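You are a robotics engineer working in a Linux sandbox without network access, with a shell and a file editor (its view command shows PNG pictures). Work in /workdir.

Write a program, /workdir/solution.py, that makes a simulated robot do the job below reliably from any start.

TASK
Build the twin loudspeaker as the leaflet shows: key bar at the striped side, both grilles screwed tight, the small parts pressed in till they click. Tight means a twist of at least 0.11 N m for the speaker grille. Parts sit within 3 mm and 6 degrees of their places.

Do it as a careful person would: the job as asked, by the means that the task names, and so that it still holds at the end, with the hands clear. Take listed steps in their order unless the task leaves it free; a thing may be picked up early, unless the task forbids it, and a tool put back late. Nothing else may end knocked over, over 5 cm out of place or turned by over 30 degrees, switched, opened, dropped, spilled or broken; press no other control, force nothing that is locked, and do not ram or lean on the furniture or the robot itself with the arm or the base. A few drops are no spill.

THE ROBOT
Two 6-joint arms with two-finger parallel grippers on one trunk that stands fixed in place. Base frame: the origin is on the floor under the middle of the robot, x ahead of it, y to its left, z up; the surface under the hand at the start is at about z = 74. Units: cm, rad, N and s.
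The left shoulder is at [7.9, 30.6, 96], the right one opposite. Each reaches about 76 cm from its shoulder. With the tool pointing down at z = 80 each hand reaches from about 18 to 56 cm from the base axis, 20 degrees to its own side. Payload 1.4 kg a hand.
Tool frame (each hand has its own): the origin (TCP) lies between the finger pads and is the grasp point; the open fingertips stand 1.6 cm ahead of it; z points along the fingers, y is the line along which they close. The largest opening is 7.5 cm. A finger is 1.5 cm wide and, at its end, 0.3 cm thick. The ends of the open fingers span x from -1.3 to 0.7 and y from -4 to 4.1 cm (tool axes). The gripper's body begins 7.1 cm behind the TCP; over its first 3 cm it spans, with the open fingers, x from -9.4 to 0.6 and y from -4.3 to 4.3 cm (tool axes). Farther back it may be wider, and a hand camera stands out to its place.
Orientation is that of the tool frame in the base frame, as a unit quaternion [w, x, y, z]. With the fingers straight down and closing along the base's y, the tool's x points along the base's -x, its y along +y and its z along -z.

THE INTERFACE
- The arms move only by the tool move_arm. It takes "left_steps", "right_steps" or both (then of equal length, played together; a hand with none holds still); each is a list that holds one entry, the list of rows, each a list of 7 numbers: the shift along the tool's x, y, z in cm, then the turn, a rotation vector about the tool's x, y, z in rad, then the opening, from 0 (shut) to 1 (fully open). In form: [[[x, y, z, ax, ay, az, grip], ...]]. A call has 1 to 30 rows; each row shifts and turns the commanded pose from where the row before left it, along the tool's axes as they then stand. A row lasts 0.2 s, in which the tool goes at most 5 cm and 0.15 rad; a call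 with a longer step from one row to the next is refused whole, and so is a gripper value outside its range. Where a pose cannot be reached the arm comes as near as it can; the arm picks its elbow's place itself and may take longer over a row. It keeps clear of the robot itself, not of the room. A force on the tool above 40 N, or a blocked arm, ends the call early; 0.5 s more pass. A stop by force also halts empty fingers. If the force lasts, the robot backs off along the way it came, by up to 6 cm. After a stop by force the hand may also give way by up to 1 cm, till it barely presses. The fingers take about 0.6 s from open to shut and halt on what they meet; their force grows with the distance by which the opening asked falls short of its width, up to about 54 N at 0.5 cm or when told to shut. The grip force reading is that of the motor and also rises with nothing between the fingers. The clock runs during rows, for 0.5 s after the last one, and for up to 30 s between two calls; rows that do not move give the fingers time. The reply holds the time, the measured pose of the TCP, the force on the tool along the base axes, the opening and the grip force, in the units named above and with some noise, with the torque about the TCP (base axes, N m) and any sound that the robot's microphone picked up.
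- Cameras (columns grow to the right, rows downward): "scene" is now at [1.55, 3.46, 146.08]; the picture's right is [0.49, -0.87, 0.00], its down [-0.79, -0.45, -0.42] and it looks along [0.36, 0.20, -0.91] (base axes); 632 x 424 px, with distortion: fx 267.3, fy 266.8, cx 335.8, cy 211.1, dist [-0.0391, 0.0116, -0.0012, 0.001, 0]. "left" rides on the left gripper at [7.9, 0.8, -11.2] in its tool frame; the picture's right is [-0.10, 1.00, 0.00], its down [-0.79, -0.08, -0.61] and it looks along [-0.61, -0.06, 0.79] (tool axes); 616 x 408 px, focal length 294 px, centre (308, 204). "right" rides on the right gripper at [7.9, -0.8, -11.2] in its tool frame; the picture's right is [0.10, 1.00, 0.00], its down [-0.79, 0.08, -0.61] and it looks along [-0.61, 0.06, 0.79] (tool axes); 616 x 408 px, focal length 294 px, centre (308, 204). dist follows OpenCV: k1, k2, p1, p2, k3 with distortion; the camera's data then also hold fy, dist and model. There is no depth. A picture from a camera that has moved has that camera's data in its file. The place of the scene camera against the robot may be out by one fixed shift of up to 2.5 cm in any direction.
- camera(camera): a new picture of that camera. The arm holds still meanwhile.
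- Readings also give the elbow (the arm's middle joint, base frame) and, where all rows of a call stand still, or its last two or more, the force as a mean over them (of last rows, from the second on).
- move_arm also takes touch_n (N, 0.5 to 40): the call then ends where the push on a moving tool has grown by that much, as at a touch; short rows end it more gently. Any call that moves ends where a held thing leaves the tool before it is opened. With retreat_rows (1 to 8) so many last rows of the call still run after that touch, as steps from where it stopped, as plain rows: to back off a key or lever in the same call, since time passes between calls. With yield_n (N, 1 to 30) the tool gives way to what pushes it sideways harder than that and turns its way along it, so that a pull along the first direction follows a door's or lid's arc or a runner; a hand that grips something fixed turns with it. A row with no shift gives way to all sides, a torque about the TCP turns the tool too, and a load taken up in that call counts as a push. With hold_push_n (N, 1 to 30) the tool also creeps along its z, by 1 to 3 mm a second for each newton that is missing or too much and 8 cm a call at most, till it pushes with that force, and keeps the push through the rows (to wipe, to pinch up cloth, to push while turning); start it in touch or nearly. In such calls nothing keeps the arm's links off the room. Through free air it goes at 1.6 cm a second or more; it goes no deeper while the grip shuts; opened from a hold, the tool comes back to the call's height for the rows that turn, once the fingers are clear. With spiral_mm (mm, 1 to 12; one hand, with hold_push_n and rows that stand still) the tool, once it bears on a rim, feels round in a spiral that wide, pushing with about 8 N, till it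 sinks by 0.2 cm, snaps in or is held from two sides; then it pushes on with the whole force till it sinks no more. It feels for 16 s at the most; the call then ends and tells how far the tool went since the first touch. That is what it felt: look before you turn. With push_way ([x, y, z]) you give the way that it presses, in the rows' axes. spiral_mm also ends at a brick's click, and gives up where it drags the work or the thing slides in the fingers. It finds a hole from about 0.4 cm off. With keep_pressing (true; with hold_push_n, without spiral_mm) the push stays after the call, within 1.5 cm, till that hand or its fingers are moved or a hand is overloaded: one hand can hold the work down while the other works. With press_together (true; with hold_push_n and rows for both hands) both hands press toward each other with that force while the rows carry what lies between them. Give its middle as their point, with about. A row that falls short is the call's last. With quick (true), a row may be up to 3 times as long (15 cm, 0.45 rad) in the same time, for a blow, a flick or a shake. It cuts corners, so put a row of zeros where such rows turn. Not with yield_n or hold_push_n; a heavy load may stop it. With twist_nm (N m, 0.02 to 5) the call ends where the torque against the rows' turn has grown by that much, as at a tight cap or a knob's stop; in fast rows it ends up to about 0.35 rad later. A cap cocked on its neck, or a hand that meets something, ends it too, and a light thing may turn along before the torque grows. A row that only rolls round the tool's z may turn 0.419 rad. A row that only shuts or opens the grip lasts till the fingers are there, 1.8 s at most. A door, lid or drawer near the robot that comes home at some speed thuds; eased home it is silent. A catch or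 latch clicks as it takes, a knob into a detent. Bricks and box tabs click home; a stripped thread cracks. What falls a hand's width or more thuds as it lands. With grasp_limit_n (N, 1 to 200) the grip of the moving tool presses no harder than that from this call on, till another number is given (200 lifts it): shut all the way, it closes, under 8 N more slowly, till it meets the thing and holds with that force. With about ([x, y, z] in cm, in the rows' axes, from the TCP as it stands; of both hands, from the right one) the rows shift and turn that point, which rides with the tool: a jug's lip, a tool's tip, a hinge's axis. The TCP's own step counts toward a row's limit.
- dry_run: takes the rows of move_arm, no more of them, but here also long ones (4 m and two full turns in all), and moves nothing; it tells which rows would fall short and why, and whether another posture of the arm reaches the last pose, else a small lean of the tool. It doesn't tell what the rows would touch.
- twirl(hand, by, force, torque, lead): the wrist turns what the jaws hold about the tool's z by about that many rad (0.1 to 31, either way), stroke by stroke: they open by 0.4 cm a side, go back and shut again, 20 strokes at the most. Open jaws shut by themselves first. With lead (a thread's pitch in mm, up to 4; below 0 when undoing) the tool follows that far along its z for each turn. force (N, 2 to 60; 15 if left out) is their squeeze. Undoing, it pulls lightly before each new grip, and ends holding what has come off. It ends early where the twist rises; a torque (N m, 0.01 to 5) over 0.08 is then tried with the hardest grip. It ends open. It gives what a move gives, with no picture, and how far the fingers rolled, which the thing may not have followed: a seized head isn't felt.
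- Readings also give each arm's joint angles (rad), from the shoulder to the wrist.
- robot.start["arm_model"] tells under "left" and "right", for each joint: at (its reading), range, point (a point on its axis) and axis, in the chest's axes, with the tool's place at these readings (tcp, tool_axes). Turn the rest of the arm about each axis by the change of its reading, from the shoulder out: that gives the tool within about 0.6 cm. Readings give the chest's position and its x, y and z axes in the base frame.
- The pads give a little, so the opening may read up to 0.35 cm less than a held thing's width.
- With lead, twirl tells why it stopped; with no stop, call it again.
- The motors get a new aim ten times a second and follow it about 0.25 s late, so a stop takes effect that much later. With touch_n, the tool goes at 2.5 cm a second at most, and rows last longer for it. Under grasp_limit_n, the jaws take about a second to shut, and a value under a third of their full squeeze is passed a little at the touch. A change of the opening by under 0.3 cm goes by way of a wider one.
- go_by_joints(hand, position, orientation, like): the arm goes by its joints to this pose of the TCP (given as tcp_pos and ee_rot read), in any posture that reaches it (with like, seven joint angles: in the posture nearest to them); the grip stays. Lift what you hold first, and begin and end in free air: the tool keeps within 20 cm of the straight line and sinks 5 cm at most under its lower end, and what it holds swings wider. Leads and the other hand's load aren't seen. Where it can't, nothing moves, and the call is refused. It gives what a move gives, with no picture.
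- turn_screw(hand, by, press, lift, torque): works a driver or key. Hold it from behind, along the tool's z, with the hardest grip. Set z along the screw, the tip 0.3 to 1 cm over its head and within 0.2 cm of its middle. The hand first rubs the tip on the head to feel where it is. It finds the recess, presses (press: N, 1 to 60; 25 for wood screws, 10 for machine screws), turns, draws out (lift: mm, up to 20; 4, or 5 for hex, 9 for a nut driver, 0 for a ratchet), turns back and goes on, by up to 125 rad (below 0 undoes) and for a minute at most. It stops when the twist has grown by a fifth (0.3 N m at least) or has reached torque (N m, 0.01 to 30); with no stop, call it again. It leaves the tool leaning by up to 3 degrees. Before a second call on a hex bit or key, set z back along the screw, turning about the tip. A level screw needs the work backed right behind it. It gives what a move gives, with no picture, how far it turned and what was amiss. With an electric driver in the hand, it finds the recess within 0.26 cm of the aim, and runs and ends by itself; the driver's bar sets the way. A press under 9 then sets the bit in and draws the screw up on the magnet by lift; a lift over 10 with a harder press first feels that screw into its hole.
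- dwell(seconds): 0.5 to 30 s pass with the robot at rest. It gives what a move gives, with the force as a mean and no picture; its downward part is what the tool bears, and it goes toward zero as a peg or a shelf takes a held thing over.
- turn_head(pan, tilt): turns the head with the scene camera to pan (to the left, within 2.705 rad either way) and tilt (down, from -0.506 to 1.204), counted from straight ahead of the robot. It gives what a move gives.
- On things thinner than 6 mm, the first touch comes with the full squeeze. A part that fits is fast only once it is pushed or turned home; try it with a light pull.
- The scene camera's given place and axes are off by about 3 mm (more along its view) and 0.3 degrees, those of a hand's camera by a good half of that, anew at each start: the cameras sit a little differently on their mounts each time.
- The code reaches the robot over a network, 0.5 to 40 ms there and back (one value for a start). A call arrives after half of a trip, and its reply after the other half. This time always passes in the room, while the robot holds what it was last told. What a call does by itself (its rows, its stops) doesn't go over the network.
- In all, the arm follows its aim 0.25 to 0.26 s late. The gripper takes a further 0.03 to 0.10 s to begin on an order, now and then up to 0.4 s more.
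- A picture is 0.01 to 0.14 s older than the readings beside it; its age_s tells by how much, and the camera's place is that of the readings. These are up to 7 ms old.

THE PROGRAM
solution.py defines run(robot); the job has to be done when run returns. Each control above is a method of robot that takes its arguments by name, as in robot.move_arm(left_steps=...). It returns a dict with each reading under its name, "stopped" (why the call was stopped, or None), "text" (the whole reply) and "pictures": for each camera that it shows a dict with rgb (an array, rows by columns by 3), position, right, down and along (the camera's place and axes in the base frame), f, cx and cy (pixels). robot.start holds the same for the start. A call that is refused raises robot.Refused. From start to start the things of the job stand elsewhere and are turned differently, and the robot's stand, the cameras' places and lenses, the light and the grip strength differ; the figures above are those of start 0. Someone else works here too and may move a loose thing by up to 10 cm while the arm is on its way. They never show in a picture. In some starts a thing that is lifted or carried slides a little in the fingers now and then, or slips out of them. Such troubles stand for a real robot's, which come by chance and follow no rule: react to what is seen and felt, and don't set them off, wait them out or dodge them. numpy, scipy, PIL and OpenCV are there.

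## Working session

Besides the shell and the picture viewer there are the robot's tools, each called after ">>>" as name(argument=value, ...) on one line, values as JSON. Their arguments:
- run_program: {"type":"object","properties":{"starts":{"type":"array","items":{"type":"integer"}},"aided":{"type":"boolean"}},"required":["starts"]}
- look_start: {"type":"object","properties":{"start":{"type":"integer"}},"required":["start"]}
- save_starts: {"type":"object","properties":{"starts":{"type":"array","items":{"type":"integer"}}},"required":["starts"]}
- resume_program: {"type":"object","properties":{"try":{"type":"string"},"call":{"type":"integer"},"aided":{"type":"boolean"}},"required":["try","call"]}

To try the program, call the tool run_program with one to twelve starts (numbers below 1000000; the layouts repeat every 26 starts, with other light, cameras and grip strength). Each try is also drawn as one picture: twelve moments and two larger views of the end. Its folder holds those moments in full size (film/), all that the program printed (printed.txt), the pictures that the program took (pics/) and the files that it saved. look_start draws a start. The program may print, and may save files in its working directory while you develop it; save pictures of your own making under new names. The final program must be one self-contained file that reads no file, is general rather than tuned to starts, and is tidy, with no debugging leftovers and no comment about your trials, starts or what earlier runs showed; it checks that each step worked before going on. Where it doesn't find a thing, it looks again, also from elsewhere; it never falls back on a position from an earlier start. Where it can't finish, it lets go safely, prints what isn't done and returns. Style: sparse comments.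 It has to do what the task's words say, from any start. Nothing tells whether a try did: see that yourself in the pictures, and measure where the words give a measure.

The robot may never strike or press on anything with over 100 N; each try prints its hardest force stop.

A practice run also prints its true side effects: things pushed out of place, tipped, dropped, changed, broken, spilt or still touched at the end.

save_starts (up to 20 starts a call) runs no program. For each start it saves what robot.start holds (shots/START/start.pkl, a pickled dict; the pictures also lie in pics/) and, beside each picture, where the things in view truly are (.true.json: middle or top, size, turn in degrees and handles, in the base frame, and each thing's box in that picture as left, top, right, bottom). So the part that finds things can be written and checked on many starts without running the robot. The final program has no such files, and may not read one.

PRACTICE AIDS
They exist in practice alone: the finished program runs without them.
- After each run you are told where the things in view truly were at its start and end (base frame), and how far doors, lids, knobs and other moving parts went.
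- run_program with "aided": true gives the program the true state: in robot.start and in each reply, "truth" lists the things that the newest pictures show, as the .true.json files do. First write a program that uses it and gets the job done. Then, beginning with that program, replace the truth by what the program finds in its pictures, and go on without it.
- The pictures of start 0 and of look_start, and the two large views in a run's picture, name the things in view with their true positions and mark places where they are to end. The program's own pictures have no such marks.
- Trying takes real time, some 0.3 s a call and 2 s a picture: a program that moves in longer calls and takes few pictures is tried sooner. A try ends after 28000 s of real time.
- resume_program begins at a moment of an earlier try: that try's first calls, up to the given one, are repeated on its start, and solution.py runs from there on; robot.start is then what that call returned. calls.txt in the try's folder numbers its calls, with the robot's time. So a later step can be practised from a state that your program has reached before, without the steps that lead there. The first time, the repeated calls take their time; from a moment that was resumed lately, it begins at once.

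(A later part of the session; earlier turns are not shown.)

```bash
cd /workdir && cat src/k_plan.py
```

```text
# ---------------------------------------------------------------- choosing grips and places

TURNS = (0, 0.3, -0.3, 0.6, -0.6, 0.9, -0.9, 1.2, -1.2, 1.5, -1.5, 1.85, -1.85)
PITCHES = (0.17, 0.0, 0.32, -0.2, 0.46, 0.58, 0.7, 0.8, 0.9, -0.4, -0.55)
FAR_PITCHES = (0.7, 0.8, 0.88, 0.94, 0.98, 1.01, 1.04, 1.07, 1.1, 1.13)


class Seat:
    """Where a part belongs on its host, how deep it goes in and how much play it has there.
    press, for a part that clicks in, is the height at which fingertips push it home and how far apart.
    thread is how much further down a part screws. The finer the fit, the less the hand should lean,
    since its camera can't tell distance."""

    def __init__(self, name, on, at, depth, play, press=None, thread=0.0):
        self.name, self.on, self.local = name, on, Pose(at)
        self.depth, self.play, self.press, self.thread, self.thing = depth, play, press, thread, None
        self.short = 0.45 * depth if press else 0.05 if thread else 0.6
        self.lean = 0.3 if play < 0.15 else 0.6

    @property
    def host(self):
        return self.on.thing if isinstance(self.on, Seat) else self.on

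    @property
    def pose(self):
        return self.host.pose @ self.local


class Grip:
    """A way to hold a thing: the tool's pose and the middle of the grip, in the thing's frame.
    The open hand may come at it askew, and leave it to the pads to turn it square."""

    def __init__(self, arm, tool, point, width, cost, askew=Pose()):
        self.arm, self.tool, self.point, self.width, self.cost = arm, tool, np.array(point, float), width, cost
        self.strain, self.opening, self.askew = cost, None, askew

    @property
    def onset(self):
        return self.askew @ self.tool


class Place:
    """Where a held thing is to go, how far short of it the fingers let it come, and how wide they may open there."""

    def __init__(self, pose, cost, short, opening):
        self.pose, self.cost, self.short, self.opening = pose, cost, short, opening


def heading(R):
    return np.arctan2(-R[0, 1], R[1, 1])


def pitch_of(R):
    return np.arctan2(-R[2, 0], -R[2, 2])


class Planner(Motion):
    @staticmethod
    def strain(arm, pose):
        """What it costs to work with the tool at this pose; infinite if it can't be done."""
        q = arm.joints(pose, 0.04)
        if q is None or arm.joints(pose.shifted(3 * UP), 0.01) is None:
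            return np.inf
        margin = np.minimum(q - Q_LO, Q_HI - q)
        pitch = pitch_of(pose.R)
        return 4 * np.maximum(0.2 - margin, 0).sum() + 2 * max(0.65 + BEND - q[2], 0) + 0.12 * abs(q[5]) \
            + 0.3 * abs(q[4] - PI / 2) + abs(pitch - 0.15) + 2 * max(pitch - 0.5, 0) + max(-pitch, 0)

    def hand_gap(self, arm, pose, width, obstacles, table=True):
        pts, room = arm.points(width)
        gap = self.clearance(pose(pts), room, obstacles, 1.5, False)
        return min(gap, (pose(pts)[:, 2] - room).min() - TABLE + 0.2) if table else gap

    def grips(self, thing):
        """All grips that an arm can reach, the best first. Whether they are free is left to vet."""
        pose, out = thing.pose, []
        for rank, (point, closing, width, reach) in enumerate(thing.kind.grips):
            spot, any_way = pose(point), closing is None and abs(pose.R[2, 2]) > 0.97
            for arm in self.arms:
                azimuth, far = bearing(arm, spot)
                if any_way:
                    ways = [rz(azimuth + turn)[:, 1] for turn in TURNS]
                else:
                    y = unit(np.cross(UP, pose.R[:, 2])) if closing is None else pose.R @ rz(closing)[:, 0]
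                    ways = [y, -y] if abs(y[2]) < 0.75 else []
                for y in ways * int(far < 77):
                    z = unit(y * y[2] - UP)
                    square = np.c_[np.cross(y, z), y, z]
                    off, styles = wrap(azimuth - heading(square)), [(0, 0, 0, reach, PITCHES, 0.1 * rank)]
                    if far > (60 if abs(off) < 0.8 else 52) and abs(off) < (0.1 if any_way else 1.6):
                        spare = 0.07 * width if closing is None else np.ptp(pose(thing.kind.hull) @ square[:, 0]) / 2 - 0.7
                        styles += [(skew, roll, share * spare, 1.42, FAR_PITCHES, 1 + 5 * abs(skew) + 6 * abs(roll) + share)
                                   for skew in {0, np.clip(off, -0.3, 0.3), np.clip(off, -0.6, 0.6)} for share in (0, 0.5, 1)
                                   for roll in (0, 0.2, -0.2, 0.4, -0.4)[:5 if far > 69 else 1]]
                    for skew, roll, back, out_by, pitches, penalty in styles:
                        middle = spot + back * square[:, 0]
                        for pitch in pitches:
                            R = square @ ry(-pitch)
                            askew = Pose(spot, rz(skew) @ rotm(roll * R[:, 2])) @ Pose(-spot)
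                            tool = Pose(middle - R @ [0.05 + 0.25 * np.sin(pitch) * (out_by == reach), 0, out_by], R)
                            tool.p[2] += max(TABLE + 0.14 - tool(finger_points(width))[:, 2].min(), 0)
                            cost = self.strain(arm, askew @ tool) + penalty + thing.kind.mass * 1.5 * norm((middle - thing.centre)[:2])
                            if cost < np.inf:
                                out.append(Grip(arm, pose.inv @ tool, pose.inv(middle), width, cost, pose.inv @ askew @ pose))
        return sorted(out, key=lambda g: g.cost)

    def vet(self, thing, grip, obstacles):
        """Find how wide the fingers may open on their way to a grip."""
        for rise in np.arange(0, 0.4 if thing.parent is None else 0.6, 0.05):
            lifted = grip.tool.shifted(rise * thing.pose.R[2])
            if thing.shape.distance(lifted(finger_points(grip.width + 0.5))).min() > 0.1 and (
                    thing.parent is None or self.hand_gap(grip.arm, thing.pose @ lifted, grip.width + 0.4, obstacles) > 0.2):
                break
        else:
            return False
        arm, tool = grip.arm, thing.pose @ grip.askew @ lifted
        span = grip.width + norm(rotv(grip.askew.R)) * thing.kind.radius * 1.4
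        for penalty, extra in ((0, 1.8), (0.2, 1.2), (0.7, 0.7), (1.5, 0.4)):
            opening = min(span + extra, OPEN)
            gap = min(self.hand_gap(arm, tool.shifted(h * UP), w, obstacles)
                      for h, w in ((0, opening), (0, grip.width), (1.5, opening), (3, opening)))
            if gap > 0.2 and thing.shape.distance(thing.pose.inv(tool(finger_points(opening)))).min() > 0.09:
                view = self.hiding(tool.shifted(2 * UP)(arm.mount.p), thing.centre, thing)
                grip.tool, grip.opening = lifted, opening
                grip.cost += penalty + 2 * max(0.3 - gap, 0) + 3 * view + max(0.8 - opening + span, 0)
                return True
        return False

    def hiding(self, eye, point, but=None):
        """The share of a spot that things hide from eye."""
        rim = point + circle(0, 0, 0.8, 0, 6)
        return np.any([t.shape.hides(t.pose.inv(rim), t.pose.inv(eye), 0.1) for t in self.things
                       if t is not but and norm(t.centre - point) < 18 + t.kind.radius] + [np.zeros(6)], 0).mean()

    def place(self, grip, pose, obstacles, short=0.0, limit=np.inf):
        """Whether the grip can bring its thing to within short above this pose."""
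        arm, tool = grip.arm, pose @ grip.tool
        if limit <= 0 or not -0.7 < pitch_of(tool.R) < 1.2 or abs(tool.R[2, 1]) > 0.75:
            return None
        cost = self.strain(arm, tool) + 2 * abs(tool.R[2, 1])
        rise = 0.0
        while rise <= short and cost + rise < limit:
            gap = self.hand_gap(arm, tool.shifted(rise * UP), grip.width, obstacles)
            for penalty, extra in ((0, 1.0), (0.4, 0.5)) * int(gap > 0.04):
                opening = min(grip.width + extra, OPEN)
                if all(self.hand_gap(arm, tool.shifted((rise + h) * UP), opening, obstacles) > (0.12 if h else 0.04) for h in (0, 0.5, 2)):
                    return Place(pose, cost + penalty + rise, rise, opening)
            rise += max(0.06, 0.05 - gap)
        return None

    def placing(self, grip, kind, pose, obstacles, short=0.1, limit=np.inf):
        """The best place among those that the thing's symmetry makes alike, or None."""
        y = grip.tool.R[:, 1]
        if kind.period:
            turns = np.arange(0, 6.28, kind.period)
        elif abs(pose.R[2, 2]) > 0.97:
            turns = (bearing(grip.arm, pose.p)[0] - heading(pose.R @ grip.tool.R) + np.array(TURNS)) * np.sign(pose.R[2, 2])
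        else:
            turns = np.arctan2(pose.R[2, 1], pose.R[2, 0]) - np.arctan2(y[1], y[0]) + np.array([PI / 2, -PI / 2])
        best = None
        for turn in turns:
            found = self.place(grip, pose @ Pose(R=rz(turn)), obstacles, short, limit)
            if found and found.cost < limit:
                best, limit = found, found.cost
        return best

    def offers(self, thing, obstacles):
        """The free grips, about the best first, without those that a round thing makes alike."""
        given = []
        for grip in self.grips(thing):
            key = grip.arm, round(pitch_of(thing.pose.R @ grip.tool.R), 2)
            if given.count(key) < 3 and self.vet(thing, grip, obstacles):
                if not thing.kind.period and abs(thing.pose.R[2, 2]) > 0.97:
                    given += [key] * (3 if grip.cost < grip.strain + 0.1 else 1)
                given += [key] * int(grip.strain > 3)
                yield grip

    def choose(self, thing, pose, short=0.1, offers=None, obstacles=None, lean=np.inf):
        """The cheapest way to bring a thing to a pose in one move: cost, grip and place."""
        obstacles, best = obstacles or self.obstacles(thing), (np.inf, None, None)
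        for grip in offers or self.offers(thing, obstacles):
            if grip.strain > best[0]:
                break
            cost = grip.cost + 0.2 * (grip.arm not in self.unparked) + 20 * max(pitch_of(grip.tool.R) - lean, 0)
            place = self.placing(grip, thing.kind, pose, obstacles, short, best[0] - cost)
            if place:
                best = cost + place.cost, grip, place
        return best

    def room_at(self, points, but, keep_off=None):
        """How far each point of the table is from everything on it, and from the case if it stood at keep_off."""
        P = np.c_[points, np.full(len(points), TABLE + 0.3)]
        out = np.minimum(self.inland(P), P[:, 0] - 19)
        if keep_off is not None:
            out = np.minimum(out, norm(np.maximum(np.abs(keep_off.inv(P)[:, :2]) - [11.3, 5.8], 0)) - 0.7)
        for t in self.things:
            if t is not but and t.parent is None:
                lo, hi, Q = t.kind.hull.min(0)[:2], t.kind.hull.max(0)[:2], t.pose.inv(P)[:, :2]
                gap = norm(Q - np.clip(Q, lo, hi)) if t.name in LARGE else norm((P - t.centre)[:, :2]) - t.kind.radius
                out = np.minimum(out, gap - 1.0 * (t.name in ("case", "leaflet")))
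        return out

    def spots(self, thing, toward, keep_off=None):
        """Free spots of the table within easy reach as cost, place and turn (None for any), the best first."""
        grid = np.stack(np.meshgrid(np.arange(22, 58, 2.0), np.arange(-56, 57, 2.0)), -1).reshape(-1, 2)
        far = np.array([norm(grid - shoulder(arm.side)[:2]) for arm in toward]).min(0)
        grid, far = grid[(far < 56) & (far > 24)], far[(far < 56) & (far > 24)]
        cost = 0.12 * np.maximum(far - 43, 0) + 0.1 * np.maximum(30 - far, 0) + 0.02 * norm(grid - thing.centre[:2])
        if thing.name in SMALL:
            room = self.room_at(grid, thing, keep_off) - thing.kind.radius
            out = [(c + 0.25 * max(5.5 - r, 0), p, None) for c, p, r in zip(cost, grid, room) if r > 1.5]
        else:
            plan = np.array([(x, y, 0) for x in np.linspace(-11, 11, 11) for y in np.linspace(-5.5, 5.5, 6)])
            out = []
            for yaw in np.arange(12) * PI / 12:
                room = self.room_at((grid[:, None] + (plan @ rz(yaw).T)[:, :2]).reshape(-1, 2), thing, keep_off)
                out += [(c + 0.5 * max(3 - r, 0), p, yaw) for c, p, r in zip(cost, grid, room.reshape(len(grid), -1).min(1)) if r > 1.0]
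        return sorted(out, key=lambda o: o[0])

    def staging(self, thing, seat=None, keep_off=None):
        """The cheapest way to put a thing down elsewhere, from where it goes well to its seat: cost, grip and place."""
        kind, here, obstacles = thing.kind, thing.local, self.obstacles(thing)
        offers = list(self.offers(thing, obstacles))
        toward = [min(self.arms, key=lambda a: bearing(a, seat.pose.p)[1])] if seat else self.arms
        spots, options = [], []
        for cost, spot, yaw in self.spots(thing, toward, keep_off) + self.spots(thing, self.arms, keep_off):
            reached = any(bearing(arm, np.r_[spot, 0])[1] < 60 for arm in {g.arm for g in offers})
            if reached and len(spots) < 6 and all(norm(spot - p) > 9 or yaw != y for _, p, y in spots):
                spots.append((cost, spot, yaw))
        for cost, spot, yaw in spots * bool(offers):
            for R in kind.rests[:1] if here.tilt < 0.1 else kind.rests:
                level = abs(R[2, 2]) > 0.999
                for turn in np.arange(0, kind.period + 0.01 if level else 6.28, PI / 6) if yaw is None else (yaw, yaw + PI):
                    pose = kind.resting(*spot, rz(turn) @ R)
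                    first, grip, place = self.choose(thing, pose, 0.1, offers, obstacles)
                    if grip and (norm(pose.p - here.p) > 5 or norm(place.pose.minus(here)[3:]) > 0.4):
                        options.append((first + cost, grip, place))
        best = np.inf, None, None
        for cost, grip, place in sorted(options, key=lambda o: o[0])[:40]:
            if cost + 0.5 < best[0]:
                thing.local = place.pose
                onward = self.choose(thing, seat.pose, seat.short, lean=seat.lean)[0] if seat else np.inf
                thing.local = here
                best = min(best, (cost + min(onward, 7 * bool(seat) + 2 * place.pose.tilt), grip, place), key=lambda o: o[0])
        return best

    def accessible(self, seat, obstacles):
        """Whether some grip leaves room for the hand at a seat."""
        thing = self.named(seat.name)[0]
        here, thing.local = thing.local, seat.pose
        grips, thing.local = self.grips(thing), here
        high = seat.pose.shifted(seat.short * UP)
        return any(self.hand_gap(g.arm, high @ g.tool, g.width + 1, obstacles) > 0.2 for g in grips if g.cost < 1.3)

    def bench_spots(self, case):
        """Poses for the case in good reach of the arms, with what stands in their way, the best first."""
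        out, pose = [], case.local
        others = [t for t in self.things if t is not case and t.parent is None]
        skins = [t.pose(t.kind.skin if t.name in LARGE else t.kind.centre[None]) for t in others]
        marks = np.array([(*p, 0) for p in COLLARS + POSTS])
        corners = np.array([(x, y, 0) for x in (-11.3, 11.3) for y in (-5.8, 5.8)])
        bases = np.array([shoulder(side)[:2] for side in SIDES])
        P = np.concatenate(skins)
        starts = np.cumsum([0] + [len(s) for s in skins])[:-1]
        size = np.array([0 if t.name in LARGE else t.kind.radius for t in others])
        fixed = np.array([t.name in ("rack", "leaflet") for t in others])
        dear = np.array([9.0 if t.name == "baffle" else 4.0 if t.kind.size < 3.5 else 2.5 for t in others])
        poses = [flat(x, y, pose.yaw + turn) for x in np.arange(24, 48, 2.0) for y in np.arange(-24, 25, 2.0)
                 for turn in np.radians(np.arange(-90, 91, 15))]
        for at in poses + [pose]:
            far = norm(at(marks)[:, None, :2] - bases)
            if far[:2].min(1).max() > 45.5 or far.min() < 24 or self.inland(at(corners)).min() < 0.5 or at(corners)[:, 0].min() < 19:
                continue
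            gap = np.minimum.reduceat(norm(np.maximum(np.abs(at.inv(P)[:, :2]) - [11.3, 5.8], 0)), starts) - size
            blocked = (gap < 1.2) & (at is not pose)
            if not (blocked & fixed).any():
                cost = dear[blocked].sum() + 0.6 * (np.maximum(3.5 - gap, 0) * ~blocked * ~fixed).sum() \
                    + 0.2 * np.maximum(far.max(0) - 48, 0).sum() + 1.5 * (at is not pose) + 0.5 * abs(wrap(at.yaw - pose.yaw)) \
                    + 0.5 * max(far[:2].min(1).max() - 42, 0)
                out.append((cost, at, [t for t, b in zip(others, blocked) if b]))
        return sorted(out, key=lambda o: o[0])
```

```bash
cd /workdir && cat src/l_handle.py
```

```text
# ---------------------------------------------------------------- picking, placing and pressing

STEP, TURN_OPENING, THREAD = 0.13, 6.8, 3 * PI


def say(*words, **options):
    pass


class Handler(Planner):
    def move_to(self, arm, pose, speed=0.5):
        path = arm.line(pose)
        if path is None or not arm.lead(path, speed=speed):
            raise Trouble("the %s arm can't go straight on" % arm.side)

    def recognise(self, view, thing):
        if not (self.confirm(view, thing) if thing.name in SMALL and thing.parent is None else self.observe(view, thing).good):
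            raise Lost(thing)

    def see_hosts(self, view, host):
        """Observe the case and what is built into it, up to host."""
        fits = [self.observe(view, t) for t in lineage(host)]
        say("   hosts", fits, [round(f.surprise) for f in fits], end="")
        if not any(f.good for f in fits) and not any(self.follow(view, t) for t in lineage(host) if t.name in LARGE):
            raise Lost(lineage(host)[0])

    def grasp(self, thing, grip, force):
        arm = grip.arm
        arm.grip = grip.opening / OPEN
        self.travel(arm, (thing.pose @ grip.onset).shifted(3 * UP), True)
        view = arm.view()
        if thing.parent is None:
            self.see_large(view)
        else:
            self.see_hosts(view, thing.parent)
        self.recognise(view, thing)
        point, middle = grip.tool.inv(grip.point), grip.askew(grip.point)
        slack = (grip.opening - grip.width) / 2
        if slack < 0.55:
            high = (thing.pose @ grip.onset).shifted(1.2 * UP)
            self.move_to(arm, high)
            arm.settle(high, [0.4 * slack, 0.4 * slack, 0.3], point=point, turn=0.02)
            arm.glide(thing.pose(middle) + 0.25 * UP - arm.tool(point), point)
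        else:
            self.move_to(arm, (thing.pose @ grip.onset).shifted(0.35 * UP))
        within = 0.07 if thing.kind.size < 4 else 0.12
        for again in range(3):
            arm.settle(thing.pose @ grip.onset, within, point=point, turn=0.02)
            if again < 2:
                self.observe(arm.view(), thing)
                if np.abs(arm.tool(point) - thing.pose(middle)).max() < 1.3 * within:
                    break
        miss = arm.tool(point) - thing.pose(middle)
        say("  grip miss", arm.tool.R.T @ miss * 10, end="")
        if norm(miss) > 0.45:
            raise Lost(thing)
        arm.set_grip(0, 6, grasp_limit_n=force)
        say("  width", arm.width, "of", grip.width, arm.reply[arm.side + "_gripper_force"], self.robot.n)
        if not -0.4 < arm.width - grip.width < 0.3 or arm.width < 0.1:
            arm.set_grip(grip.opening, 3)
            raise Lost(thing)

    def pick(self, thing, grip):
        """The pads centre the thing and square it."""
        arm = grip.arm
        self.grasp(thing, grip, 50 if thing.kind.mass > 0.1 else 25)
        thing.attach(arm)
        thing.local = thing.local @ grip.askew
        thing.stir(norm(rotv(grip.askew.R)), 0)
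        thing.shape, arm.held, arm.hold, arm.load = thing.kind.shape, thing, grip, thing.kind.mass
        self.belief.loosen(thing.at, [0.04, 0.15, 0.03, 0.03, 0.015, 0.03 * bool(thing.kind.period)])
        local, way = thing.local, grip.tool.R[:, 1]
        rows = [np.r_[0, 1, 0, np.cross(local.R @ grip.point, [0, 1, 0])]]
        miss = [-local(grip.point)[1]]
        for axis in [UP] + [np.cross(UP, way)] * bool(thing.kind.period):
            rows.append(np.r_[0, 0, 0, np.cross(local.R @ axis, [0, 1, 0])])
            miss.append(-(local.R @ axis)[1])
        self.belief.know(self.belief.rows((thing.at, np.array(rows))), np.array(miss), [0.02, 0.015, 0.01][:len(rows)])
        arm.glide(1.2 * UP, thing.local.p)
        self.belief.loosen(thing.at, [0.03, 0.005, 0.03, 0.005, 0.03, 0.005])

    def let_go(self, arm, opening, host=None):
        """Ease off, open, and draw straight up."""
        arm.play([arm.q + arm.bias], speed=0.2)
        if arm.held:
            arm.unload(host)
        arm.set_grip(opening, 3)
        arm.glide(1.2 * UP, [0, 0, TIP])
        self.rise(arm, 1.5)

    def look_held(self, arm, host=None):
        """One view of the held thing, which may have slid between the pads, and of where it goes."""
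        view, thing = arm.view(), arm.held
        if host is None:
            self.see_large(view)
        else:
            self.see_hosts(view, host)
        others = self.covers(view, thing.centre, thing.kind.radius, thing)
        fit, kept = thing.sight(view, others, 0.35), self.belief.P.copy()
        if not fit.good or fit.match < 0.75 or fit.surprise > 15:
            self.belief.loosen(thing.at, [0.06, 0.01, 0.06, 0.01, 0.12, 0.01])
            self.belief.loosen_along(thing.at, 0.4 * arm.tool.R[2] * [1, 0, 1])
            slid = thing.sight(view, others)
            if slid.good and slid.match > max(fit.match + 0.15, 0.55):
                say("   SLID", fit, end="")
                fit = slid
            else:
                self.belief.P = kept
        if fit.good:
            thing.accept(view, fit)
        say("   held", fit, "%.0f" % fit.surprise, thing.local.p, np.degrees(rotv(thing.pose.R)), self.robot.n)

    def carry(self, arm, goal, height, host=None):
        """Bring the held thing to a height over its goal, and look."""
        obstacles = self.obstacles()
        pts, room = self.carried_points(arm)
        tool = goal @ arm.held.local.inv
        while height < 8 and self.clearance(tool.shifted(height * UP)(pts), room, obstacles) < 0.9:
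            height += 0.5
        q = arm.joints(tool, 0.0)
        if q is None:
            raise Trouble("out of reach")
        self.travel(arm, self.raised(arm, q, height), True)
        self.look_held(arm, host)

    def set_down(self, arm, place):
        grip, thing = arm.hold, arm.held
        self.carry(arm, place.pose, 2.0)
        tool = place.pose @ thing.local.inv
        foot = thing.local(thing.kind.centre * [1, 1, 0])
        self.move_to(arm, tool.shifted(0.5 * UP))
        arm.settle(tool.shifted(0.3 * UP), [0.4, 0.4, 0.15], point=foot, turn=0.012)
        arm.glide((tool(foot)[2] - arm.tool(foot)[2] - 0.3) * UP, foot)
        say('  set down', (arm.tool(foot) - tool(foot)) * 10, np.degrees(rotv(thing.pose.R @ place.pose.R.T)))
        self.let_go(arm, place.opening)
        turn = wrap(heading(thing.pose.R @ grip.tool.R) - heading(place.pose.R @ grip.tool.R))
        thing.put(thing.kind.resting(*thing.centre[:2], rz(turn) @ place.pose.R), 0.3)
        self.recognise(arm.view(), thing)

    def enter(self, arm, place, seat, local):
        """Lead the held thing into its seat as far as the fingers let it."""
        thing, host = arm.held, seat.host

        def goal(height):
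            return (host.pose @ local @ thing.local.inv).shifted(height * UP)

        def miss():
            return thing.pose.minus(host.pose @ local)

        self.carry(arm, host.pose @ local, seat.depth + 1.5, host)
        fine, lean = np.clip(0.7 * seat.play, 0.05, 0.1), 0.022 if thing.kind.size < 4.5 else 0.012
        turn = np.array([lean, lean, np.clip(0.5 * seat.play / thing.kind.radius, 0.005, 0.02) if thing.kind.period else 0.1])
        self.move_to(arm, goal(seat.depth + 0.6))
        away = unit((place.pose.p - arm.tool(arm.mount.p)) * [1, 1, 0])
        for aside in np.outer([0, 0, -0.12, 0.12, -0.24, 0.24], away):
            for again in range(3):
                arm.settle(goal(seat.depth + 0.25).shifted(aside), [fine, fine, 0.11], point=thing.local.p, turn=turn)
                if again < 2:
                    self.look_held(arm, host)
                    if np.abs(miss()[:2] - aside[:2]).max() < 1.2 * fine and (np.abs(miss()[3:]) < 1.3 * turn).all():
                        break
            say("  aligned", miss()[:3] * 10, np.degrees(miss()[3:]), self.robot.n)
            low = max(seat.depth - 0.75, place.short - 0.15)
            arm.glide(low * UP + aside - miss()[:3], thing.local.p)
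            say("  lowered", miss()[:3] * 10, np.degrees(miss()[3:]), "to", low * 10, self.robot.n)
            if seat.thread or miss()[2] < seat.depth - min(0.35, 0.5 * (seat.depth - low)):
                if miss()[2] > place.short + 0.9:
                    self.move_to(arm, goal(place.short + 0.3).shifted(miss()[:3] * [0.5, 0.5, 0]), 0.15)
                if low > place.short:
                    arm.glide((place.short - 0.2 - miss()[2]) * UP, thing.local.p)
                    say("  down", miss()[:3] * 10, np.degrees(miss()[3:]), self.robot.n)
                return
            self.belief.loosen(thing.at, [0.03, 0.005, 0.03, 0.005, 0.005, 0.005])
            lineage(host)[0].stir(0.04, 0.003)
            self.look_held(arm, host)
            if seat.play < 0.1 and miss()[2] > seat.depth:
                self.belief.loosen_along(thing.at, 0.15 * unit(thing.local.p - arm.mount.p))
                self.belief.know((thing.errors() - carried(host.pose.p, thing.pose.p) @ host.errors())[2:3],
                                 [seat.depth - miss()[2]], [0.05])
            say("  blocked", miss()[:3] * 10, np.degrees(miss()[3:]), self.robot.n)
            arm.glide((seat.depth + 0.35 - miss()[2]) * UP, thing.local.p)
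        raise Trouble("the %s doesn't go in" % thing.name)

    def insert(self, arm, place, seat, local):
        thing, clicks = arm.held, arm.clicks
        self.enter(arm, place, seat, local)
        for force in (3,) if not seat.press or place.short > 0.05 else (6, 12, 18):
            if arm.clicks == clicks:
                arm.bear(force, thing.local.p)
                say("  bore", force, thing.pose.minus(seat.host.pose @ local)[:3] * 10, arm.force, self.robot.n)
        if seat.thread:
            return self.screw(arm, seat, local)
        self.let_go(arm, place.opening, seat.host)
        thing.clicked = arm.clicks > clicks
        thing.shape = SEATED_BAFFLE if thing.name == "baffle" else thing.shape
        for _ in range(3):
            if not seat.press or thing.clicked:
                break
            self.check_seated(arm, thing, seat, local, 0.6 * seat.depth)
            arm = self.press(thing, seat)
        self.check_seated(arm, thing, seat, local)

    def locate(self, thing):
        """Pin down a part on the case by looking from several sides."""
        eyes, good = [], 0
        self.belief.reset(thing.at, [0.4, 0.4, 0.5, 0.15, 0.15, 0.15 * bool(thing.kind.period) + 0.01])
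        while good < 3:
            view = len(eyes) < 5 and self.look_at(thing.centre, 16 + thing.kind.size / 2, eyes, thing)
            if not view:
                raise Lost(thing)
            eyes.append(view.cam.p)
            self.see_hosts(view, thing.parent)
            fit = self.observe(view, thing, 0.5)
            good += fit.good
            say("  locate", fit, thing.local.p, np.degrees(rotv(thing.local.R)), self.robot.n)

    def check_seated(self, arm, thing, seat, local, proud=0.0):
        """See that a part lies in its seat, or in line with it and so much higher at the most."""
        view, fits = arm.view(), []
        swing = 1 / thing.kind.radius if thing.kind.period else 0.01
        snug = [0.6 * seat.play, 0.6 * seat.play, 0.04 + 0.4 * proud, 0.008 + 0.03 * proud, 0.008 + 0.03 * proud, 0.6 * seat.play * swing]
        lineage(seat.host)[0].stir(0.08, 0.006)
        self.see_hosts(view, seat.host)
        thing.local = local.shifted(0.4 * proud * UP)
        for sigma in ([0.3, 0.3, 0.4, 0.08, 0.08, 0.3 * swing], snug):
            self.belief.reset(thing.at, sigma)
            fits.append(thing.sight(view, self.covers(view, thing.centre, thing.kind.radius, thing), 0.4))
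        say("  seated?", fits, [round(f.surprise) for f in fits], [((seat.host.pose.inv @ f.pose).minus(local) * [10, 10, 10, 57, 57, 57]).round(1) for f in fits], self.robot.n)
        if thing.clicked or fits[1].good and fits[1].match > fits[0].match - 0.12:
            return thing.accept(view, fits[1]) if proud and fits[1].good else None
        if fits[0].good:
            thing.local = seat.host.pose.inv @ fits[0].pose
        self.locate(thing)
        off, angle = thing.local.p - local.p, norm(rotv(thing.local.R @ local.R.T)[:3 if thing.kind.period else 2])
        if norm(off[:2]) > 0.25 or off[2] > 0.22 + proud or angle > 0.085 + 0.12 / thing.kind.size + 0.2 * proud:
            raise Trouble("the %s sits askew" % thing.name)

    def press(self, thing, seat):
        """Push a part home with the fingertips."""
        height, span = seat.press
        spot, obstacles, options = thing.pose([0, 0, height]), self.obstacles(thing), []
        for arm in self.arms:
            for turn in (heading(arm.tool.R), *(bearing(arm, spot)[0] + np.array(TURNS))):
                for pitch in (0.08, 0.17, 0.32, 0.46, 0.6):
                    point = np.array([np.interp(pitch, [0.08, 0.25], [0.07, 0.45]), 0, 1.54])
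                    R = stance(turn, pitch)
                    tool = Pose(spot - R @ point, R)
                    cost = self.strain(arm, tool) + 0.3 * norm(tool.minus(arm.tool)[3:]) + (arm not in self.unparked)
                    options.append((cost, arm, tool, point))
        for cost, arm, tool, point in sorted(options, key=lambda o: o[0]):
            if cost < np.inf and self.hand_gap(arm, tool.shifted(-0.2 * UP), span, obstacles) > 0.1:
                break
        else:
            raise Trouble("no way to press the " + thing.name)
        arm.grip, clicks = span / OPEN, arm.clicks
        if norm(tool.minus(arm.tool) * [1, 1, 0.5, 5, 5, 5]) > 3:
            self.travel(arm, tool.shifted(2.5 * UP), True)
            view = arm.view()
            self.see_hosts(view, seat.host)
            self.observe(view, thing)
        else:
            arm.set_grip(span, 3)
        tool = Pose(thing.pose([0, 0, height]) - tool.R @ point, tool.R)
        self.move_to(arm, tool.shifted(0.6 * UP))
        arm.settle(tool.shifted(0.4 * UP), [0.08, 0.08, 0.2], point=point, turn=0.03)
        arm.glide(tool(point) - arm.tool(point) - 0.35 * UP, point)
        for force in (2, 7, 13, 20, 27):
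            if arm.clicks == clicks:
                low = seat.pose([0, 0, height])[2] - arm.tool(point)[2]
                if force == 7 and low < -0.2:
                    arm.glide((low - 0.3) * UP, point)
                arm.bear(force, point)
                say("  pressed", force, (arm.tool(point) - seat.pose([0, 0, height])) * 10, arm.force, self.robot.n)
        thing.clicked = arm.clicks > clicks
        arm.bear(0, point)
        arm.grip = 3 / OPEN
        self.rise(arm, 2.5)
        return arm

    def sweep(self, arm, tool, thing, way, obstacles):
        """Readings that turn the tool about a grille's axis, clockwise for way 1, as far as the hand is free."""
        axis, out = thing.pose.p, []
        for angle in np.arange(20) * STEP:
            pose = Pose(axis, rz(-way * angle)) @ Pose(-axis) @ tool
            q = arm.joints(pose, 0.06)
            if q is None or out and self.hand_gap(arm, pose, TURN_OPENING, obstacles) < 0.12:
                break
            out.append(q)
        return out

    def turning_grip(self, thing, way):
        point, _, width, reach = thing.kind.grips[0]
        spot, obstacles, best = thing.pose(point), self.obstacles(thing), (np.inf, None)
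        for arm in self.arms:
            for pitch in (0, 0.17, 0.32):
                for turn in np.arange(-2.0, 2.01, STEP):
                    R = stance(bearing(arm, spot)[0] + turn, pitch)
                    tool = Pose(spot - R @ [0.05 + 0.25 * np.sin(pitch), 0, reach], R)
                    cost = 0.4 * self.strain(arm, tool) + 3 * pitch + 0.3 * (arm not in self.unparked)
                    if cost - 20 * STEP < best[0] and self.hand_gap(arm, tool, TURN_OPENING, obstacles) > 0.17:
                        steps = len(self.sweep(arm, tool, thing, way, obstacles))
                        if steps > 3 and cost - steps * STEP < best[0]:
                            best = cost - steps * STEP, Grip(arm, thing.pose.inv @ tool, point, width, 0)
        if best[1] is None:
            raise Trouble("no room to turn the grille")
        best[1].opening = TURN_OPENING
        return best[1]

    def stroke(self, arm, thing, way, twists, fine=False, most=20):
        """Turn the gripped grille, and let go. Tells how far it went and whether it has come tight."""
        path, point = self.sweep(arm, arm.tool, thing, way, self.obstacles(thing))[:most], arm.tool.inv(thing.centre)
        aims = [arm.neutral(b) + np.clip((b - a) / np.radians(0.1), -1, 1) * arm.friction(b) + arm.spring(b, -3 * (1 + way) / 2 * UP, point)
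                for a, b in zip(path, path[1:])]
        done, tight = 0, False
        while done < len(aims) and not tight:
            leg = aims[done:done + (1 if fine else 3)]
            done += len(leg)
            if not arm.play(leg, speed=0.4):
                break
            twists.append(way * arm.twist)
            extra = np.array(twists[-3:]) - np.median(twists[:-3] or twists)
            tight = way > 0 and len(twists) > 5 and (extra.min() > 0.1 and extra.mean() > 0.15 or extra[1:].min() > 0.26)
        say("  stroke %.0f" % np.degrees(done * STEP), np.array(twists[-12:]), arm.width, self.robot.n)
        self.let_go(arm, TURN_OPENING, self.named("baffle")[0])
        self.named("case")[0].stir(*((0.25, 0.03) if tight else (0.06, 0.005)))
        return done * STEP, tight

    def screw(self, arm, seat, local):
        """Turn the grille that has just been set on its collar till its twist rises. The pads slip before the case turns."""
        thing, twists, stalls = arm.held, [], 0
        turned, tight = self.stroke(arm, thing, 1, twists, most=9)
        while turned < THREAD + 5 and stalls < 2:
            thing.local = local.shifted(-seat.thread * min(turned / THREAD, 1) * UP)
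            self.belief.reset(thing.at, [0.06, 0.06, 0.06, 0.01, 0.01, 0.001])
            grip = self.turning_grip(thing, 1)
            self.grasp(thing, grip, 13 if turned < THREAD + 1.2 and not stalls else 19)
            more, tight = self.stroke(grip.arm, thing, 1, twists, fine=turned > THREAD - 2.6)
            turned += max(more, STEP)
            say("  turned %.0f" % np.degrees(turned), tight)
            if tight and turned > THREAD - 1.5:
                return self.check_seated(grip.arm, thing, seat, local.shifted(-seat.thread * UP))
            stalls += tight
        turned = min(turned, THREAD) + 1
        while turned > 0:
            grip = self.turning_grip(thing, -1)
            self.grasp(thing, grip, 25)
            turned -= max(self.stroke(grip.arm, thing, -1, [])[0], STEP)
        thing.local = local
        raise Trouble("the grille's thread hasn't taken")
```

```bash
cd /workdir && cat src/m_job.py dev/dbg.py dev/t2.py dev/t3.py lg.sh
```

```text
# ---------------------------------------------------------------- the job

FLOOR = 0.57


class Job(Handler):
    plan = ()

    def seats(self):
        """The leaflet's steps, one after the other."""
        case = self.named("case")[0]
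        board, baffle = Seat("amplifier", case, (4.8, -1.4, 0.85), 0.83, 0.06), Seat("baffle", case, (0, 0, DECK), 0.6, 0.11)
        out = [Seat("pad", case, (x, 3.8, FLOOR), 0.9, 0.2) for x in (-5, 5)]
        out += [Seat("battery", case, (-4.8, -1.4, FLOOR), 0.8, 0.18), board,
                Seat("radio", board, (*SOCKET, 0.17), 0.66, 0.04, (1.38, 0)), baffle]
        out += [Seat("rivet", baffle, (*p, 0.55 - 1.355), 1.305, 0.06, (1.98, 0)) for p in POSTS]
        out += [Seat("driver", baffle, (*c, 0.5 - 2.31), 2.31, 0.3) for c in COLLARS]
        out += [Seat("grille", baffle, (*c, 0.92), 0.15, 0.1, thread=0.3) for c in COLLARS]
        out += [Seat("tube", baffle, (0, -0.5, 0.5 - 2.8), 2.8, 0.05, (3.4, 1.85)),
                Seat("tweeter", baffle, (0, 3.3, 0.5 - 1.11), 1.11, 0.05, (1.73, 1.85))]
        return out + [Seat(name, baffle, (KEYS[name], -3.8, 1.4 - 0.82), 0.82, 0.06, (2.15 if name == "knob" else 1.55, 0))
                      for name in ("knob", "yellow", "white", "red")]

    def missing(self, names=KINDS):
        return [name for name in names if name != "leaflet" and len(self.named(name)) < KINDS[name].count]

    def sweep_table(self, names, least):
        """Look where the least has been seen so far, till nothing is missing or that is no longer worth it."""
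        reach = np.min([norm(CELLS[:, :2] - shoulder(side)[:2]) for side in SIDES], 0)
        free, eyes = (self.inland(CELLS) > 1) & (reach < 79), []
        for t in self.things:
            if t.name in LARGE:
                Q = t.pose.inv(CELLS)[:, :2]
                free &= ((Q < t.kind.hull.min(0)[:2] - 1) | (Q > t.kind.hull.max(0)[:2] + 1)).any(1)
        cells = CELLS[free]
        apart = norm(cells[:, None] - cells)
        while self.missing(names) and len(eyes) < 24:
            worth = self.unseen[free] * (2 + np.exp(-(apart / 9) ** 2) @ self.unseen[free]) ** 0.5
            if worth.max() < least:
                return
            point = cells[np.argmax(worth - (0.01 * norm(cells - eyes[-1]) if eyes else 0))]
            say("search", self.missing(names), point, "%.2f" % worth.max())
            view = self.look_at(point, 26, eyes)
            self.unseen[norm(CELLS - point) < 5] *= 0.4
            if view:
                eyes.append(view.cam.p)
                self.scan(view, 42)
                self.inspect()

    def doubt_surplus(self):
        for t in self.things:
            t.sure &= t.parent is not None or t.name in LARGE or len(self.named(t.name)) <= t.kind.count
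        self.inspect(17)

    def search(self, names, spot=None, least=0.25):
        """Look in ever more places till none of these kinds is missing."""
        if spot is not None:
            self.unseen = np.maximum(self.unseen, 0.15 + np.exp(-(norm(CELLS - spot) / 11) ** 2))
            self.sweep_table(names, 1.2)
        for pan in (0, 0.55, -0.55):
            if self.missing(names):
                self.survey(pan)
                self.inspect()
        self.doubt_surplus()
        self.sweep_table(names, least)

    def refind(self, thing):
        """Find a large thing again after it has moved."""
        for pan in (0, 0.4, -0.4):
            for arm in self.arms:
                self.park(arm)
            self.robot.turn_head(pan=pan, tilt=1.0)
            thing.attach(None)
            thing.put(flat(*thing.pose.p[:2], thing.pose.yaw), 5.0, 0.3)
            if self.observe(self.head.view(), thing, 0.35).good:
                thing.stir(0.3, 0.02)
                view = self.look_at(thing.centre, 30, thing=thing)
                if view and self.observe(view, thing).good:
                    break
        thing.astray = False

    def put_away(self, arm):
        """Set down what the hand holds on a free spot."""
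        thing, obstacles = arm.held, self.obstacles()
        arm.hold.tool = thing.local.inv
        for R in thing.kind.rests:
            for _, spot, yaw in self.spots(thing, [arm])[:30]:
                for turn in np.arange(6) * PI / 3 if yaw is None else (yaw,):
                    place = self.placing(arm.hold, thing.kind, thing.kind.resting(*spot, rz(turn) @ R), obstacles)
                    if place:
                        return self.set_down(arm, place)
        raise Trouble("no place to put the %s down" % thing.name)

    def recover(self, lost):
        """Get the hands free, and find out where a thing has got to."""
        for arm in self.arms:
            if arm in self.unparked:
                self.rise(arm, 3)
            if arm.held:
                self.put_away(arm)
        if lost is not None and lost.name in LARGE:
            self.refind(lost)
        elif lost in self.things:
            self.forget(lost)
            self.search([lost.name], lost.centre)

    def attempt(self, step, *details):
        lost, failed = [], False
        for _ in range(8):
            try:
                while failed:
                    self.recover(lost[-1] if lost else None)
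                    lost = lost[:-1]
                    failed = bool(lost)
                for thing in [t for t in self.things if t.astray and t.parent is None]:
                    self.refind(thing)
                return step(*details)
            except Lost as error:
                print("Looking for the %s again." % error.args[0].name)
                say(traceback.format_exc(-2), self.robot.n)
                lost, failed = lost + [error.args[0]] * (error.args[0] not in lost), True
            except Trouble as error:
                if "nowhere" in str(error): raise
                print("Trying again: %s." % error)
                say(traceback.format_exc(-2), self.robot.n)
                failed = True
        raise Trouble("a step keeps failing")

    def shift(self, thing, grip, place):
        if grip is None:
            raise Trouble("no way to move the %s" % thing.name)
        say("shift", thing, grip.arm.side, "pitch %.0f" % np.degrees(pitch_of(thing.pose.R @ grip.tool.R)), place.pose.p, "tilt %.0f" % np.degrees(place.pose.tilt))
        self.pick(thing, grip)
        self.set_down(grip.arm, place)

    def bring_case(self):
        case = self.named("case")[0]
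        here, inside = case.local, [seat for seat in self.plan if seat.on is case and self.named(seat.name)]
        for cost, pose, blocking in self.bench_spots(case)[:60]:
            case.local = pose
            handy = all(self.accessible(seat, self.obstacles(*self.named(seat.name), *blocking)) for seat in inside)
            case.local = here
            if not handy:
                continue
            if pose is here:
                return
            if self.choose(case, pose, obstacles=self.obstacles(case, *blocking))[1]:
                say("case to", pose.p, np.degrees(pose.yaw), blocking, "cost %.1f" % cost)
                for thing in blocking:
                    self.shift(thing, *self.staging(thing, None, pose)[1:])
                return self.shift(case, *self.choose(case, pose)[1:])
        raise Trouble("no place for the case")

    def make_room(self, thing):
        """Have another look at a part that can't be gripped and at its neighbours, and move the nearest one away."""
        def neighbours():
            return sorted((t for t in self.things if t.name in SMALL and t.parent is None and norm(t.centre - spot) < 10),
                          key=lambda t: norm(t.centre - spot) - t.kind.radius)

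        spot, count = thing.centre, len(neighbours())
        for t in neighbours():
            t.sure = False
        self.inspect(19)
        if len(neighbours()) == count:
            for t in neighbours():
                grip, place = self.staging(t)[1:]
                if grip:
                    return self.shift(t, grip, place)

    def fetch(self, seat):
        """Pick up a part for a seat, by way of other spots if it is far off or lies badly. Tells the hand and the place."""
        for moves in range(4):
            if all(t.fitted for t in self.named(seat.name)):
                self.search([seat.name])
            loose = [t for t in self.named(seat.name) if not t.fitted]
            loose = [t for t in loose if t.parent is not None] or loose
            if not loose:
                raise Trouble("the %s is nowhere to be seen" % seat.name)
            cost, grip, place, thing = min([(*self.choose(t, seat.pose, seat.short, lean=seat.lean), t) for t in loose], key=lambda p: p[0])
            if cost > 3.5 + moves:
                detour = min([(*self.staging(t, seat), t) for t in loose], key=lambda p: p[0])
                if detour[0] + 1.5 < cost:
                    self.shift(detour[3], *detour[1:3])
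                    continue
                if grip is None:
                    self.make_room(thing)
                    continue
            say("fit", thing, grip.arm.side, "pitch %.0f" % np.degrees(pitch_of(thing.pose.R @ grip.tool.R)), "cost %.1f short %.1f" % (cost, place.short))
            local = seat.host.pose.inv @ place.pose
            self.pick(thing, grip)
            return grip.arm, place, local
        raise Trouble("no way to fit the " + seat.name)

    def fit(self, seat):
        arm, place, local = self.fetch(seat)
        thing = arm.held
        self.insert(arm, place, seat, local)
        thing.local = local.shifted(-seat.thread * UP)
        self.belief.reset(thing.at, [0.6 * seat.play, 0.6 * seat.play, 0.03, 0.003, 0.003, 0.6 * seat.play / thing.kind.radius])
        thing.fitted, seat.thing = True, thing

    def get_bearings(self):
        """Find the large things and calibrate the arms on them. Tells whether they stood still meanwhile."""
        for pan in (0, 0.4, -0.4):
            if self.missing(LARGE):
                self.survey(pan)
        if not self.named("case") or not self.named("baffle"):
            return False
        large = [t for t in self.things if t.name in ("case", "baffle", "rack")]
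        x, y = np.mean([t.centre[:2] for t in large], 0)
        self.robot.turn_head(pan=float(np.arctan2(y, x)), tilt=1.0)
        before = self.head.view()
        where, good = self.taken(before, large, 2), all(self.calibrate(arm, 6) for arm in self.arms[::-1])
        for arm in self.arms:
            self.park(arm)
        change = cv2.blur(self.head.view().soft - before.soft, (3, 3))[where]
        say("bearings", good, (np.abs(change - np.median(change, 0)).max(1) > 20).sum(), self.robot.n)
        return good and (np.abs(change - np.median(change, 0)).max(1) > 20).sum() < 40

    def get_ready(self):
        for arm in self.arms:
            arm.find_fingers(arm.view(self.robot.start["pictures"][arm.side]))
        blank = self.belief.x.copy(), self.belief.P.copy()
        for _ in range(4):
            self.belief.restart(*blank)
            if self.get_bearings():
                break
        else:
            raise Trouble("the case and the baffle can't be made out")
        self.inspect()
        self.search(SMALL, least=1.9)
        self.plan = self.seats()

    def build(self):
        self.get_ready()
        self.attempt(self.bring_case)
        for seat in self.plan:
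            self.attempt(self.fit, seat)

    def finish(self):
        for arm in self.arms:
            try:
                if arm.held:
                    self.rise(arm, 3)
                    self.put_away(arm)
                self.park(arm)
            except (Trouble, Lost, self.robot.Refused) as error:
                print("The %s hand isn't clear: %s." % (arm.side, error))


def run(robot):
    job = Job(robot)
    try:
        job.build()
    except (Trouble, Lost, robot.Refused) as error:
        print("Stopped: %s." % error)
    job.finish()
    undone = [seat.name for seat in job.plan if seat.thing is None] if job.plan else ["all parts"]
    print("Not fitted: %s." % ", ".join(undone) if undone else "The loudspeaker is built.")

import pickle,time,traceback,os
np.set_printoptions(precision=2,suppress=True,linewidth=190)
say=print
NAME={'push rivet':'rivet','speaker grille':'grille','speaker driver':'driver','bass tube':'tube','radio module':'radio','amplifier board':'amplifier','tweeter':'tweeter','red button':'red','yellow button':'yellow','white button':'white','damping pad':'pad','battery pack':'battery','speaker case':'case','baffle plate':'baffle','volume knob':'knob'}
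class Spy:
    def __init__(s,robot,n=0): s.r=robot;s.n=n;s.start=robot.start;s.Refused=robot.Refused;s.log=[];s.truth=robot.start.get('truth',[]);s.W=None
    def __getattr__(s,k):
        f=getattr(s.r,k)
        def g(**kw):
            flush();s.n+=1;r=f(**kw)
            if 'truth' in r: s.truth=r['truth']
            if k!='camera':
                lines=[l for l in r['text'].split('\n') if l.strip() and not l.startswith(('clock','left_','right_','chest','head pan','truth','stops so far')) and 'joints allow' not in l]
                if lines: print('  #%d'%s.n,k,' | '.join(lines)[:400])
                s.log.append((s.n,k,{a:b for a,b in kw.items() if 'steps' not in a},{a:b for a,b in r.items() if a not in('pictures','text','truth')}))
            return r
        return g
    def __getstate__(s): return {'n':s.n}
    def __setstate__(s,d): s.__dict__.update(d)
VIEWS=[];AIMS=[]
_view=Arm.view
def _v(self,pic=None):
    flush();v=_view(self,pic);VIEWS.append((self.robot.n,v,self.belief));return v
Arm.view=_v
_play=Arm.play
def _p(self,path,*a,**k):
    flush();ok=_play(self,path,*a,**k);AIMS.append((self.robot.n,self.side,ok,self.aim.copy(),self.q.copy(),self.bias.copy(),self.force.copy(),np.array(self.reply[self.side+'_ft_torque'])));return ok
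Arm.play=_p
_rs=Arm.resync
def _r(self,q):
    a=self.q.copy();_rs(self,q);AIMS.append((self.robot.n,self.side,2,self.aim.copy(),self.q.copy(),self.bias.copy(),self.force.copy(),np.array(self.reply[self.side+'_ft_torque'])))
Arm.resync=_r
def flush():
    while VIEWS:
        n,v,B=VIEWS.pop();k=1.5
        pickle.dump(dict(cam=(v.cam.p,v.cam.R),blind=np.packbits(v.blind),rgb=cv2.imencode('.png',v.rgb)[1],f=v.f,c=v.c,dist=v.dist,side=getattr(v.owner,'side','head'),
            things=[(t.name,t.pose.p,t.pose.R,t.sure,t.fitted,isinstance(t.parent,Arm)) for t in B.things]),open('v%04d.pkl'%n,'wb'))
        im=cv2.resize((255*(v.rgb/255.)**.75).astype(np.uint8),None,fx=k,fy=k,interpolation=cv2.INTER_CUBIC)
        for t in B.things:
            if t.name=='leaflet' or norm(t.centre-v.cam.p)>42: continue
            for u in v.outline(t.shape,t.pose,[(o.shape,o.pose,-.012) for o in B.things if o is not t and o.name in('case','baffle') and norm(o.centre-t.centre)<25])[1][::2]:
                cv2.circle(im,tuple(np.rint(((u+.5)*k-.5)*8).astype(int)),5,(255,0,255) if t.sure else (255,140,0),-1,cv2.LINE_AA,3)
        im=im[:450][::-1,::-1].copy();cv2.putText(im,str(n),(5,20),0,.7,(255,255,0),2)
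        cv2.imwrite('o%04d.jpg'%n,im[...,::-1],[1,88])
def compare(W,truth,names=None):
    out=[]
    for t in truth:
        n=NAME.get(t['name'],t['name']);c=[u for u in W.things if u.name==n]
        if names and n not in names: continue
        if not c: out.append(n+' none');continue
        def mid(u): H=u.kind.hull;return u.pose((H.min(0)+H.max(0))/2)
        u=min(c,key=lambda u:norm(mid(u)-t['centre']));per=u.kind.period
        out.append('%s %s%s'%(n[:4],np.round((mid(u)-t['centre'])*10).astype(int),' %.0f'%np.degrees(wrap(u.pose.yaw-np.radians(t['yaw']),per)) if per else ''))
    return '; '.join(out)
import io
class Pk(pickle.Pickler):
    def persistent_id(s,o):
        if isinstance(o,Spy): return ('robot',)
        if isinstance(o,Kind): return ('kind',[k for k in KINDS if KINDS[k] is o][0])
        if isinstance(o,Shape): return ('seated',) if o is SEATED_BAFFLE else ('shape',[k for k in KINDS if KINDS[k].shape is o][0])
        if isinstance(o,type) and o.__name__ in globals() and globals()[o.__name__] is o and o.__module__ not in('scipy.spatial.transform._rotation',): return ('class',o.__name__)
        if isinstance(o,dict) and 'pictures' in o: return ('reply',{k:v for k,v in o.items() if k not in('pictures','truth')})
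def load(path,robot):
    class Up(pickle.Unpickler):
        def persistent_load(s,p):
            return robot if p[0]=='robot' else KINDS[p[1]] if p[0]=='kind' else SEATED_BAFFLE if p[0]=='seated' else KINDS[p[1]].shape if p[0]=='shape' else globals()[p[1]] if p[0]=='class' else p[1]
    robot.n=int(path.split('_')[-1][:-4]);W=Up(open(path,'rb')).load()
    for a in W.arms: a.__dict__.setdefault('adrift',False);a.__dict__.setdefault('hold',None);a.__dict__.setdefault('clicks',0);a.__dict__.setdefault('drag',np.zeros(6))
    for t in W.things: t.__dict__.setdefault('clicked',False);t.__dict__.setdefault('astray',False)
    W.__dict__.setdefault('unseen',np.full(len(CELLS),.2));W.arms[0].body,W.arms[0].room=body_points('left');W.arms[1].body,W.arms[1].room=body_points('right')
    return W
def save(W,tag):
    flush();r=W.robot
    pickle.dump(AIMS,open('aims.pkl','wb'));Pk(open('state_%d.pkl'%r.n,'wb')).dump(W);print('== state',tag,'after call',r.n,'real %.0f s, cpu %.0f'%(time.time()-T0,time.process_time()))
T0=time.time()
def run(robot):
    robot=Spy(robot);W=Job(robot)
    try:
        W.get_ready();print(W.things)
        print({k:len(W.named(k))-K.count for k,K in KINDS.items() if len(W.named(k))!=K.count});save(W,'inspected')
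        W.attempt(W.bring_case);save(W,'case')
        for seat in W.plan:
            W.attempt(W.fit,seat);save(W,seat.name)
        W.finish();save(W,'end')
    except Exception: traceback.print_exc();save(W,'failed')
    flush()
def run(robot):
    robot=Spy(robot);W=load('/workdir/runs/028_start2/state_942.pkl',robot)
    try:
        for seat in W.plan[16:]:
            W.attempt(W.fit,seat);save(W,seat.name)
        W.finish();save(W,'end')
    except Exception: traceback.print_exc();save(W,'failed')
    flush()
#!/bin/bash
# lg.sh run [from to]: compact log
grep -v '^  File\|^    [a-z~^]\|^Traceback\|^<run_path>\|^     *[~^]' runs/$1/printed.txt | sed 's/match //g; s/ of / /g; s/array//g; s/  */ /g; s/999999999*//g; s/\[ /[/g' | awk '/^search/{n++; if(n>3) next} !/^search/{if(n>3) print "   (+" n-3 " searches)"; n=0} {print}' | cut -c1-${W:-170} | sed -n "${2:-1},${3:-9999}p"
```

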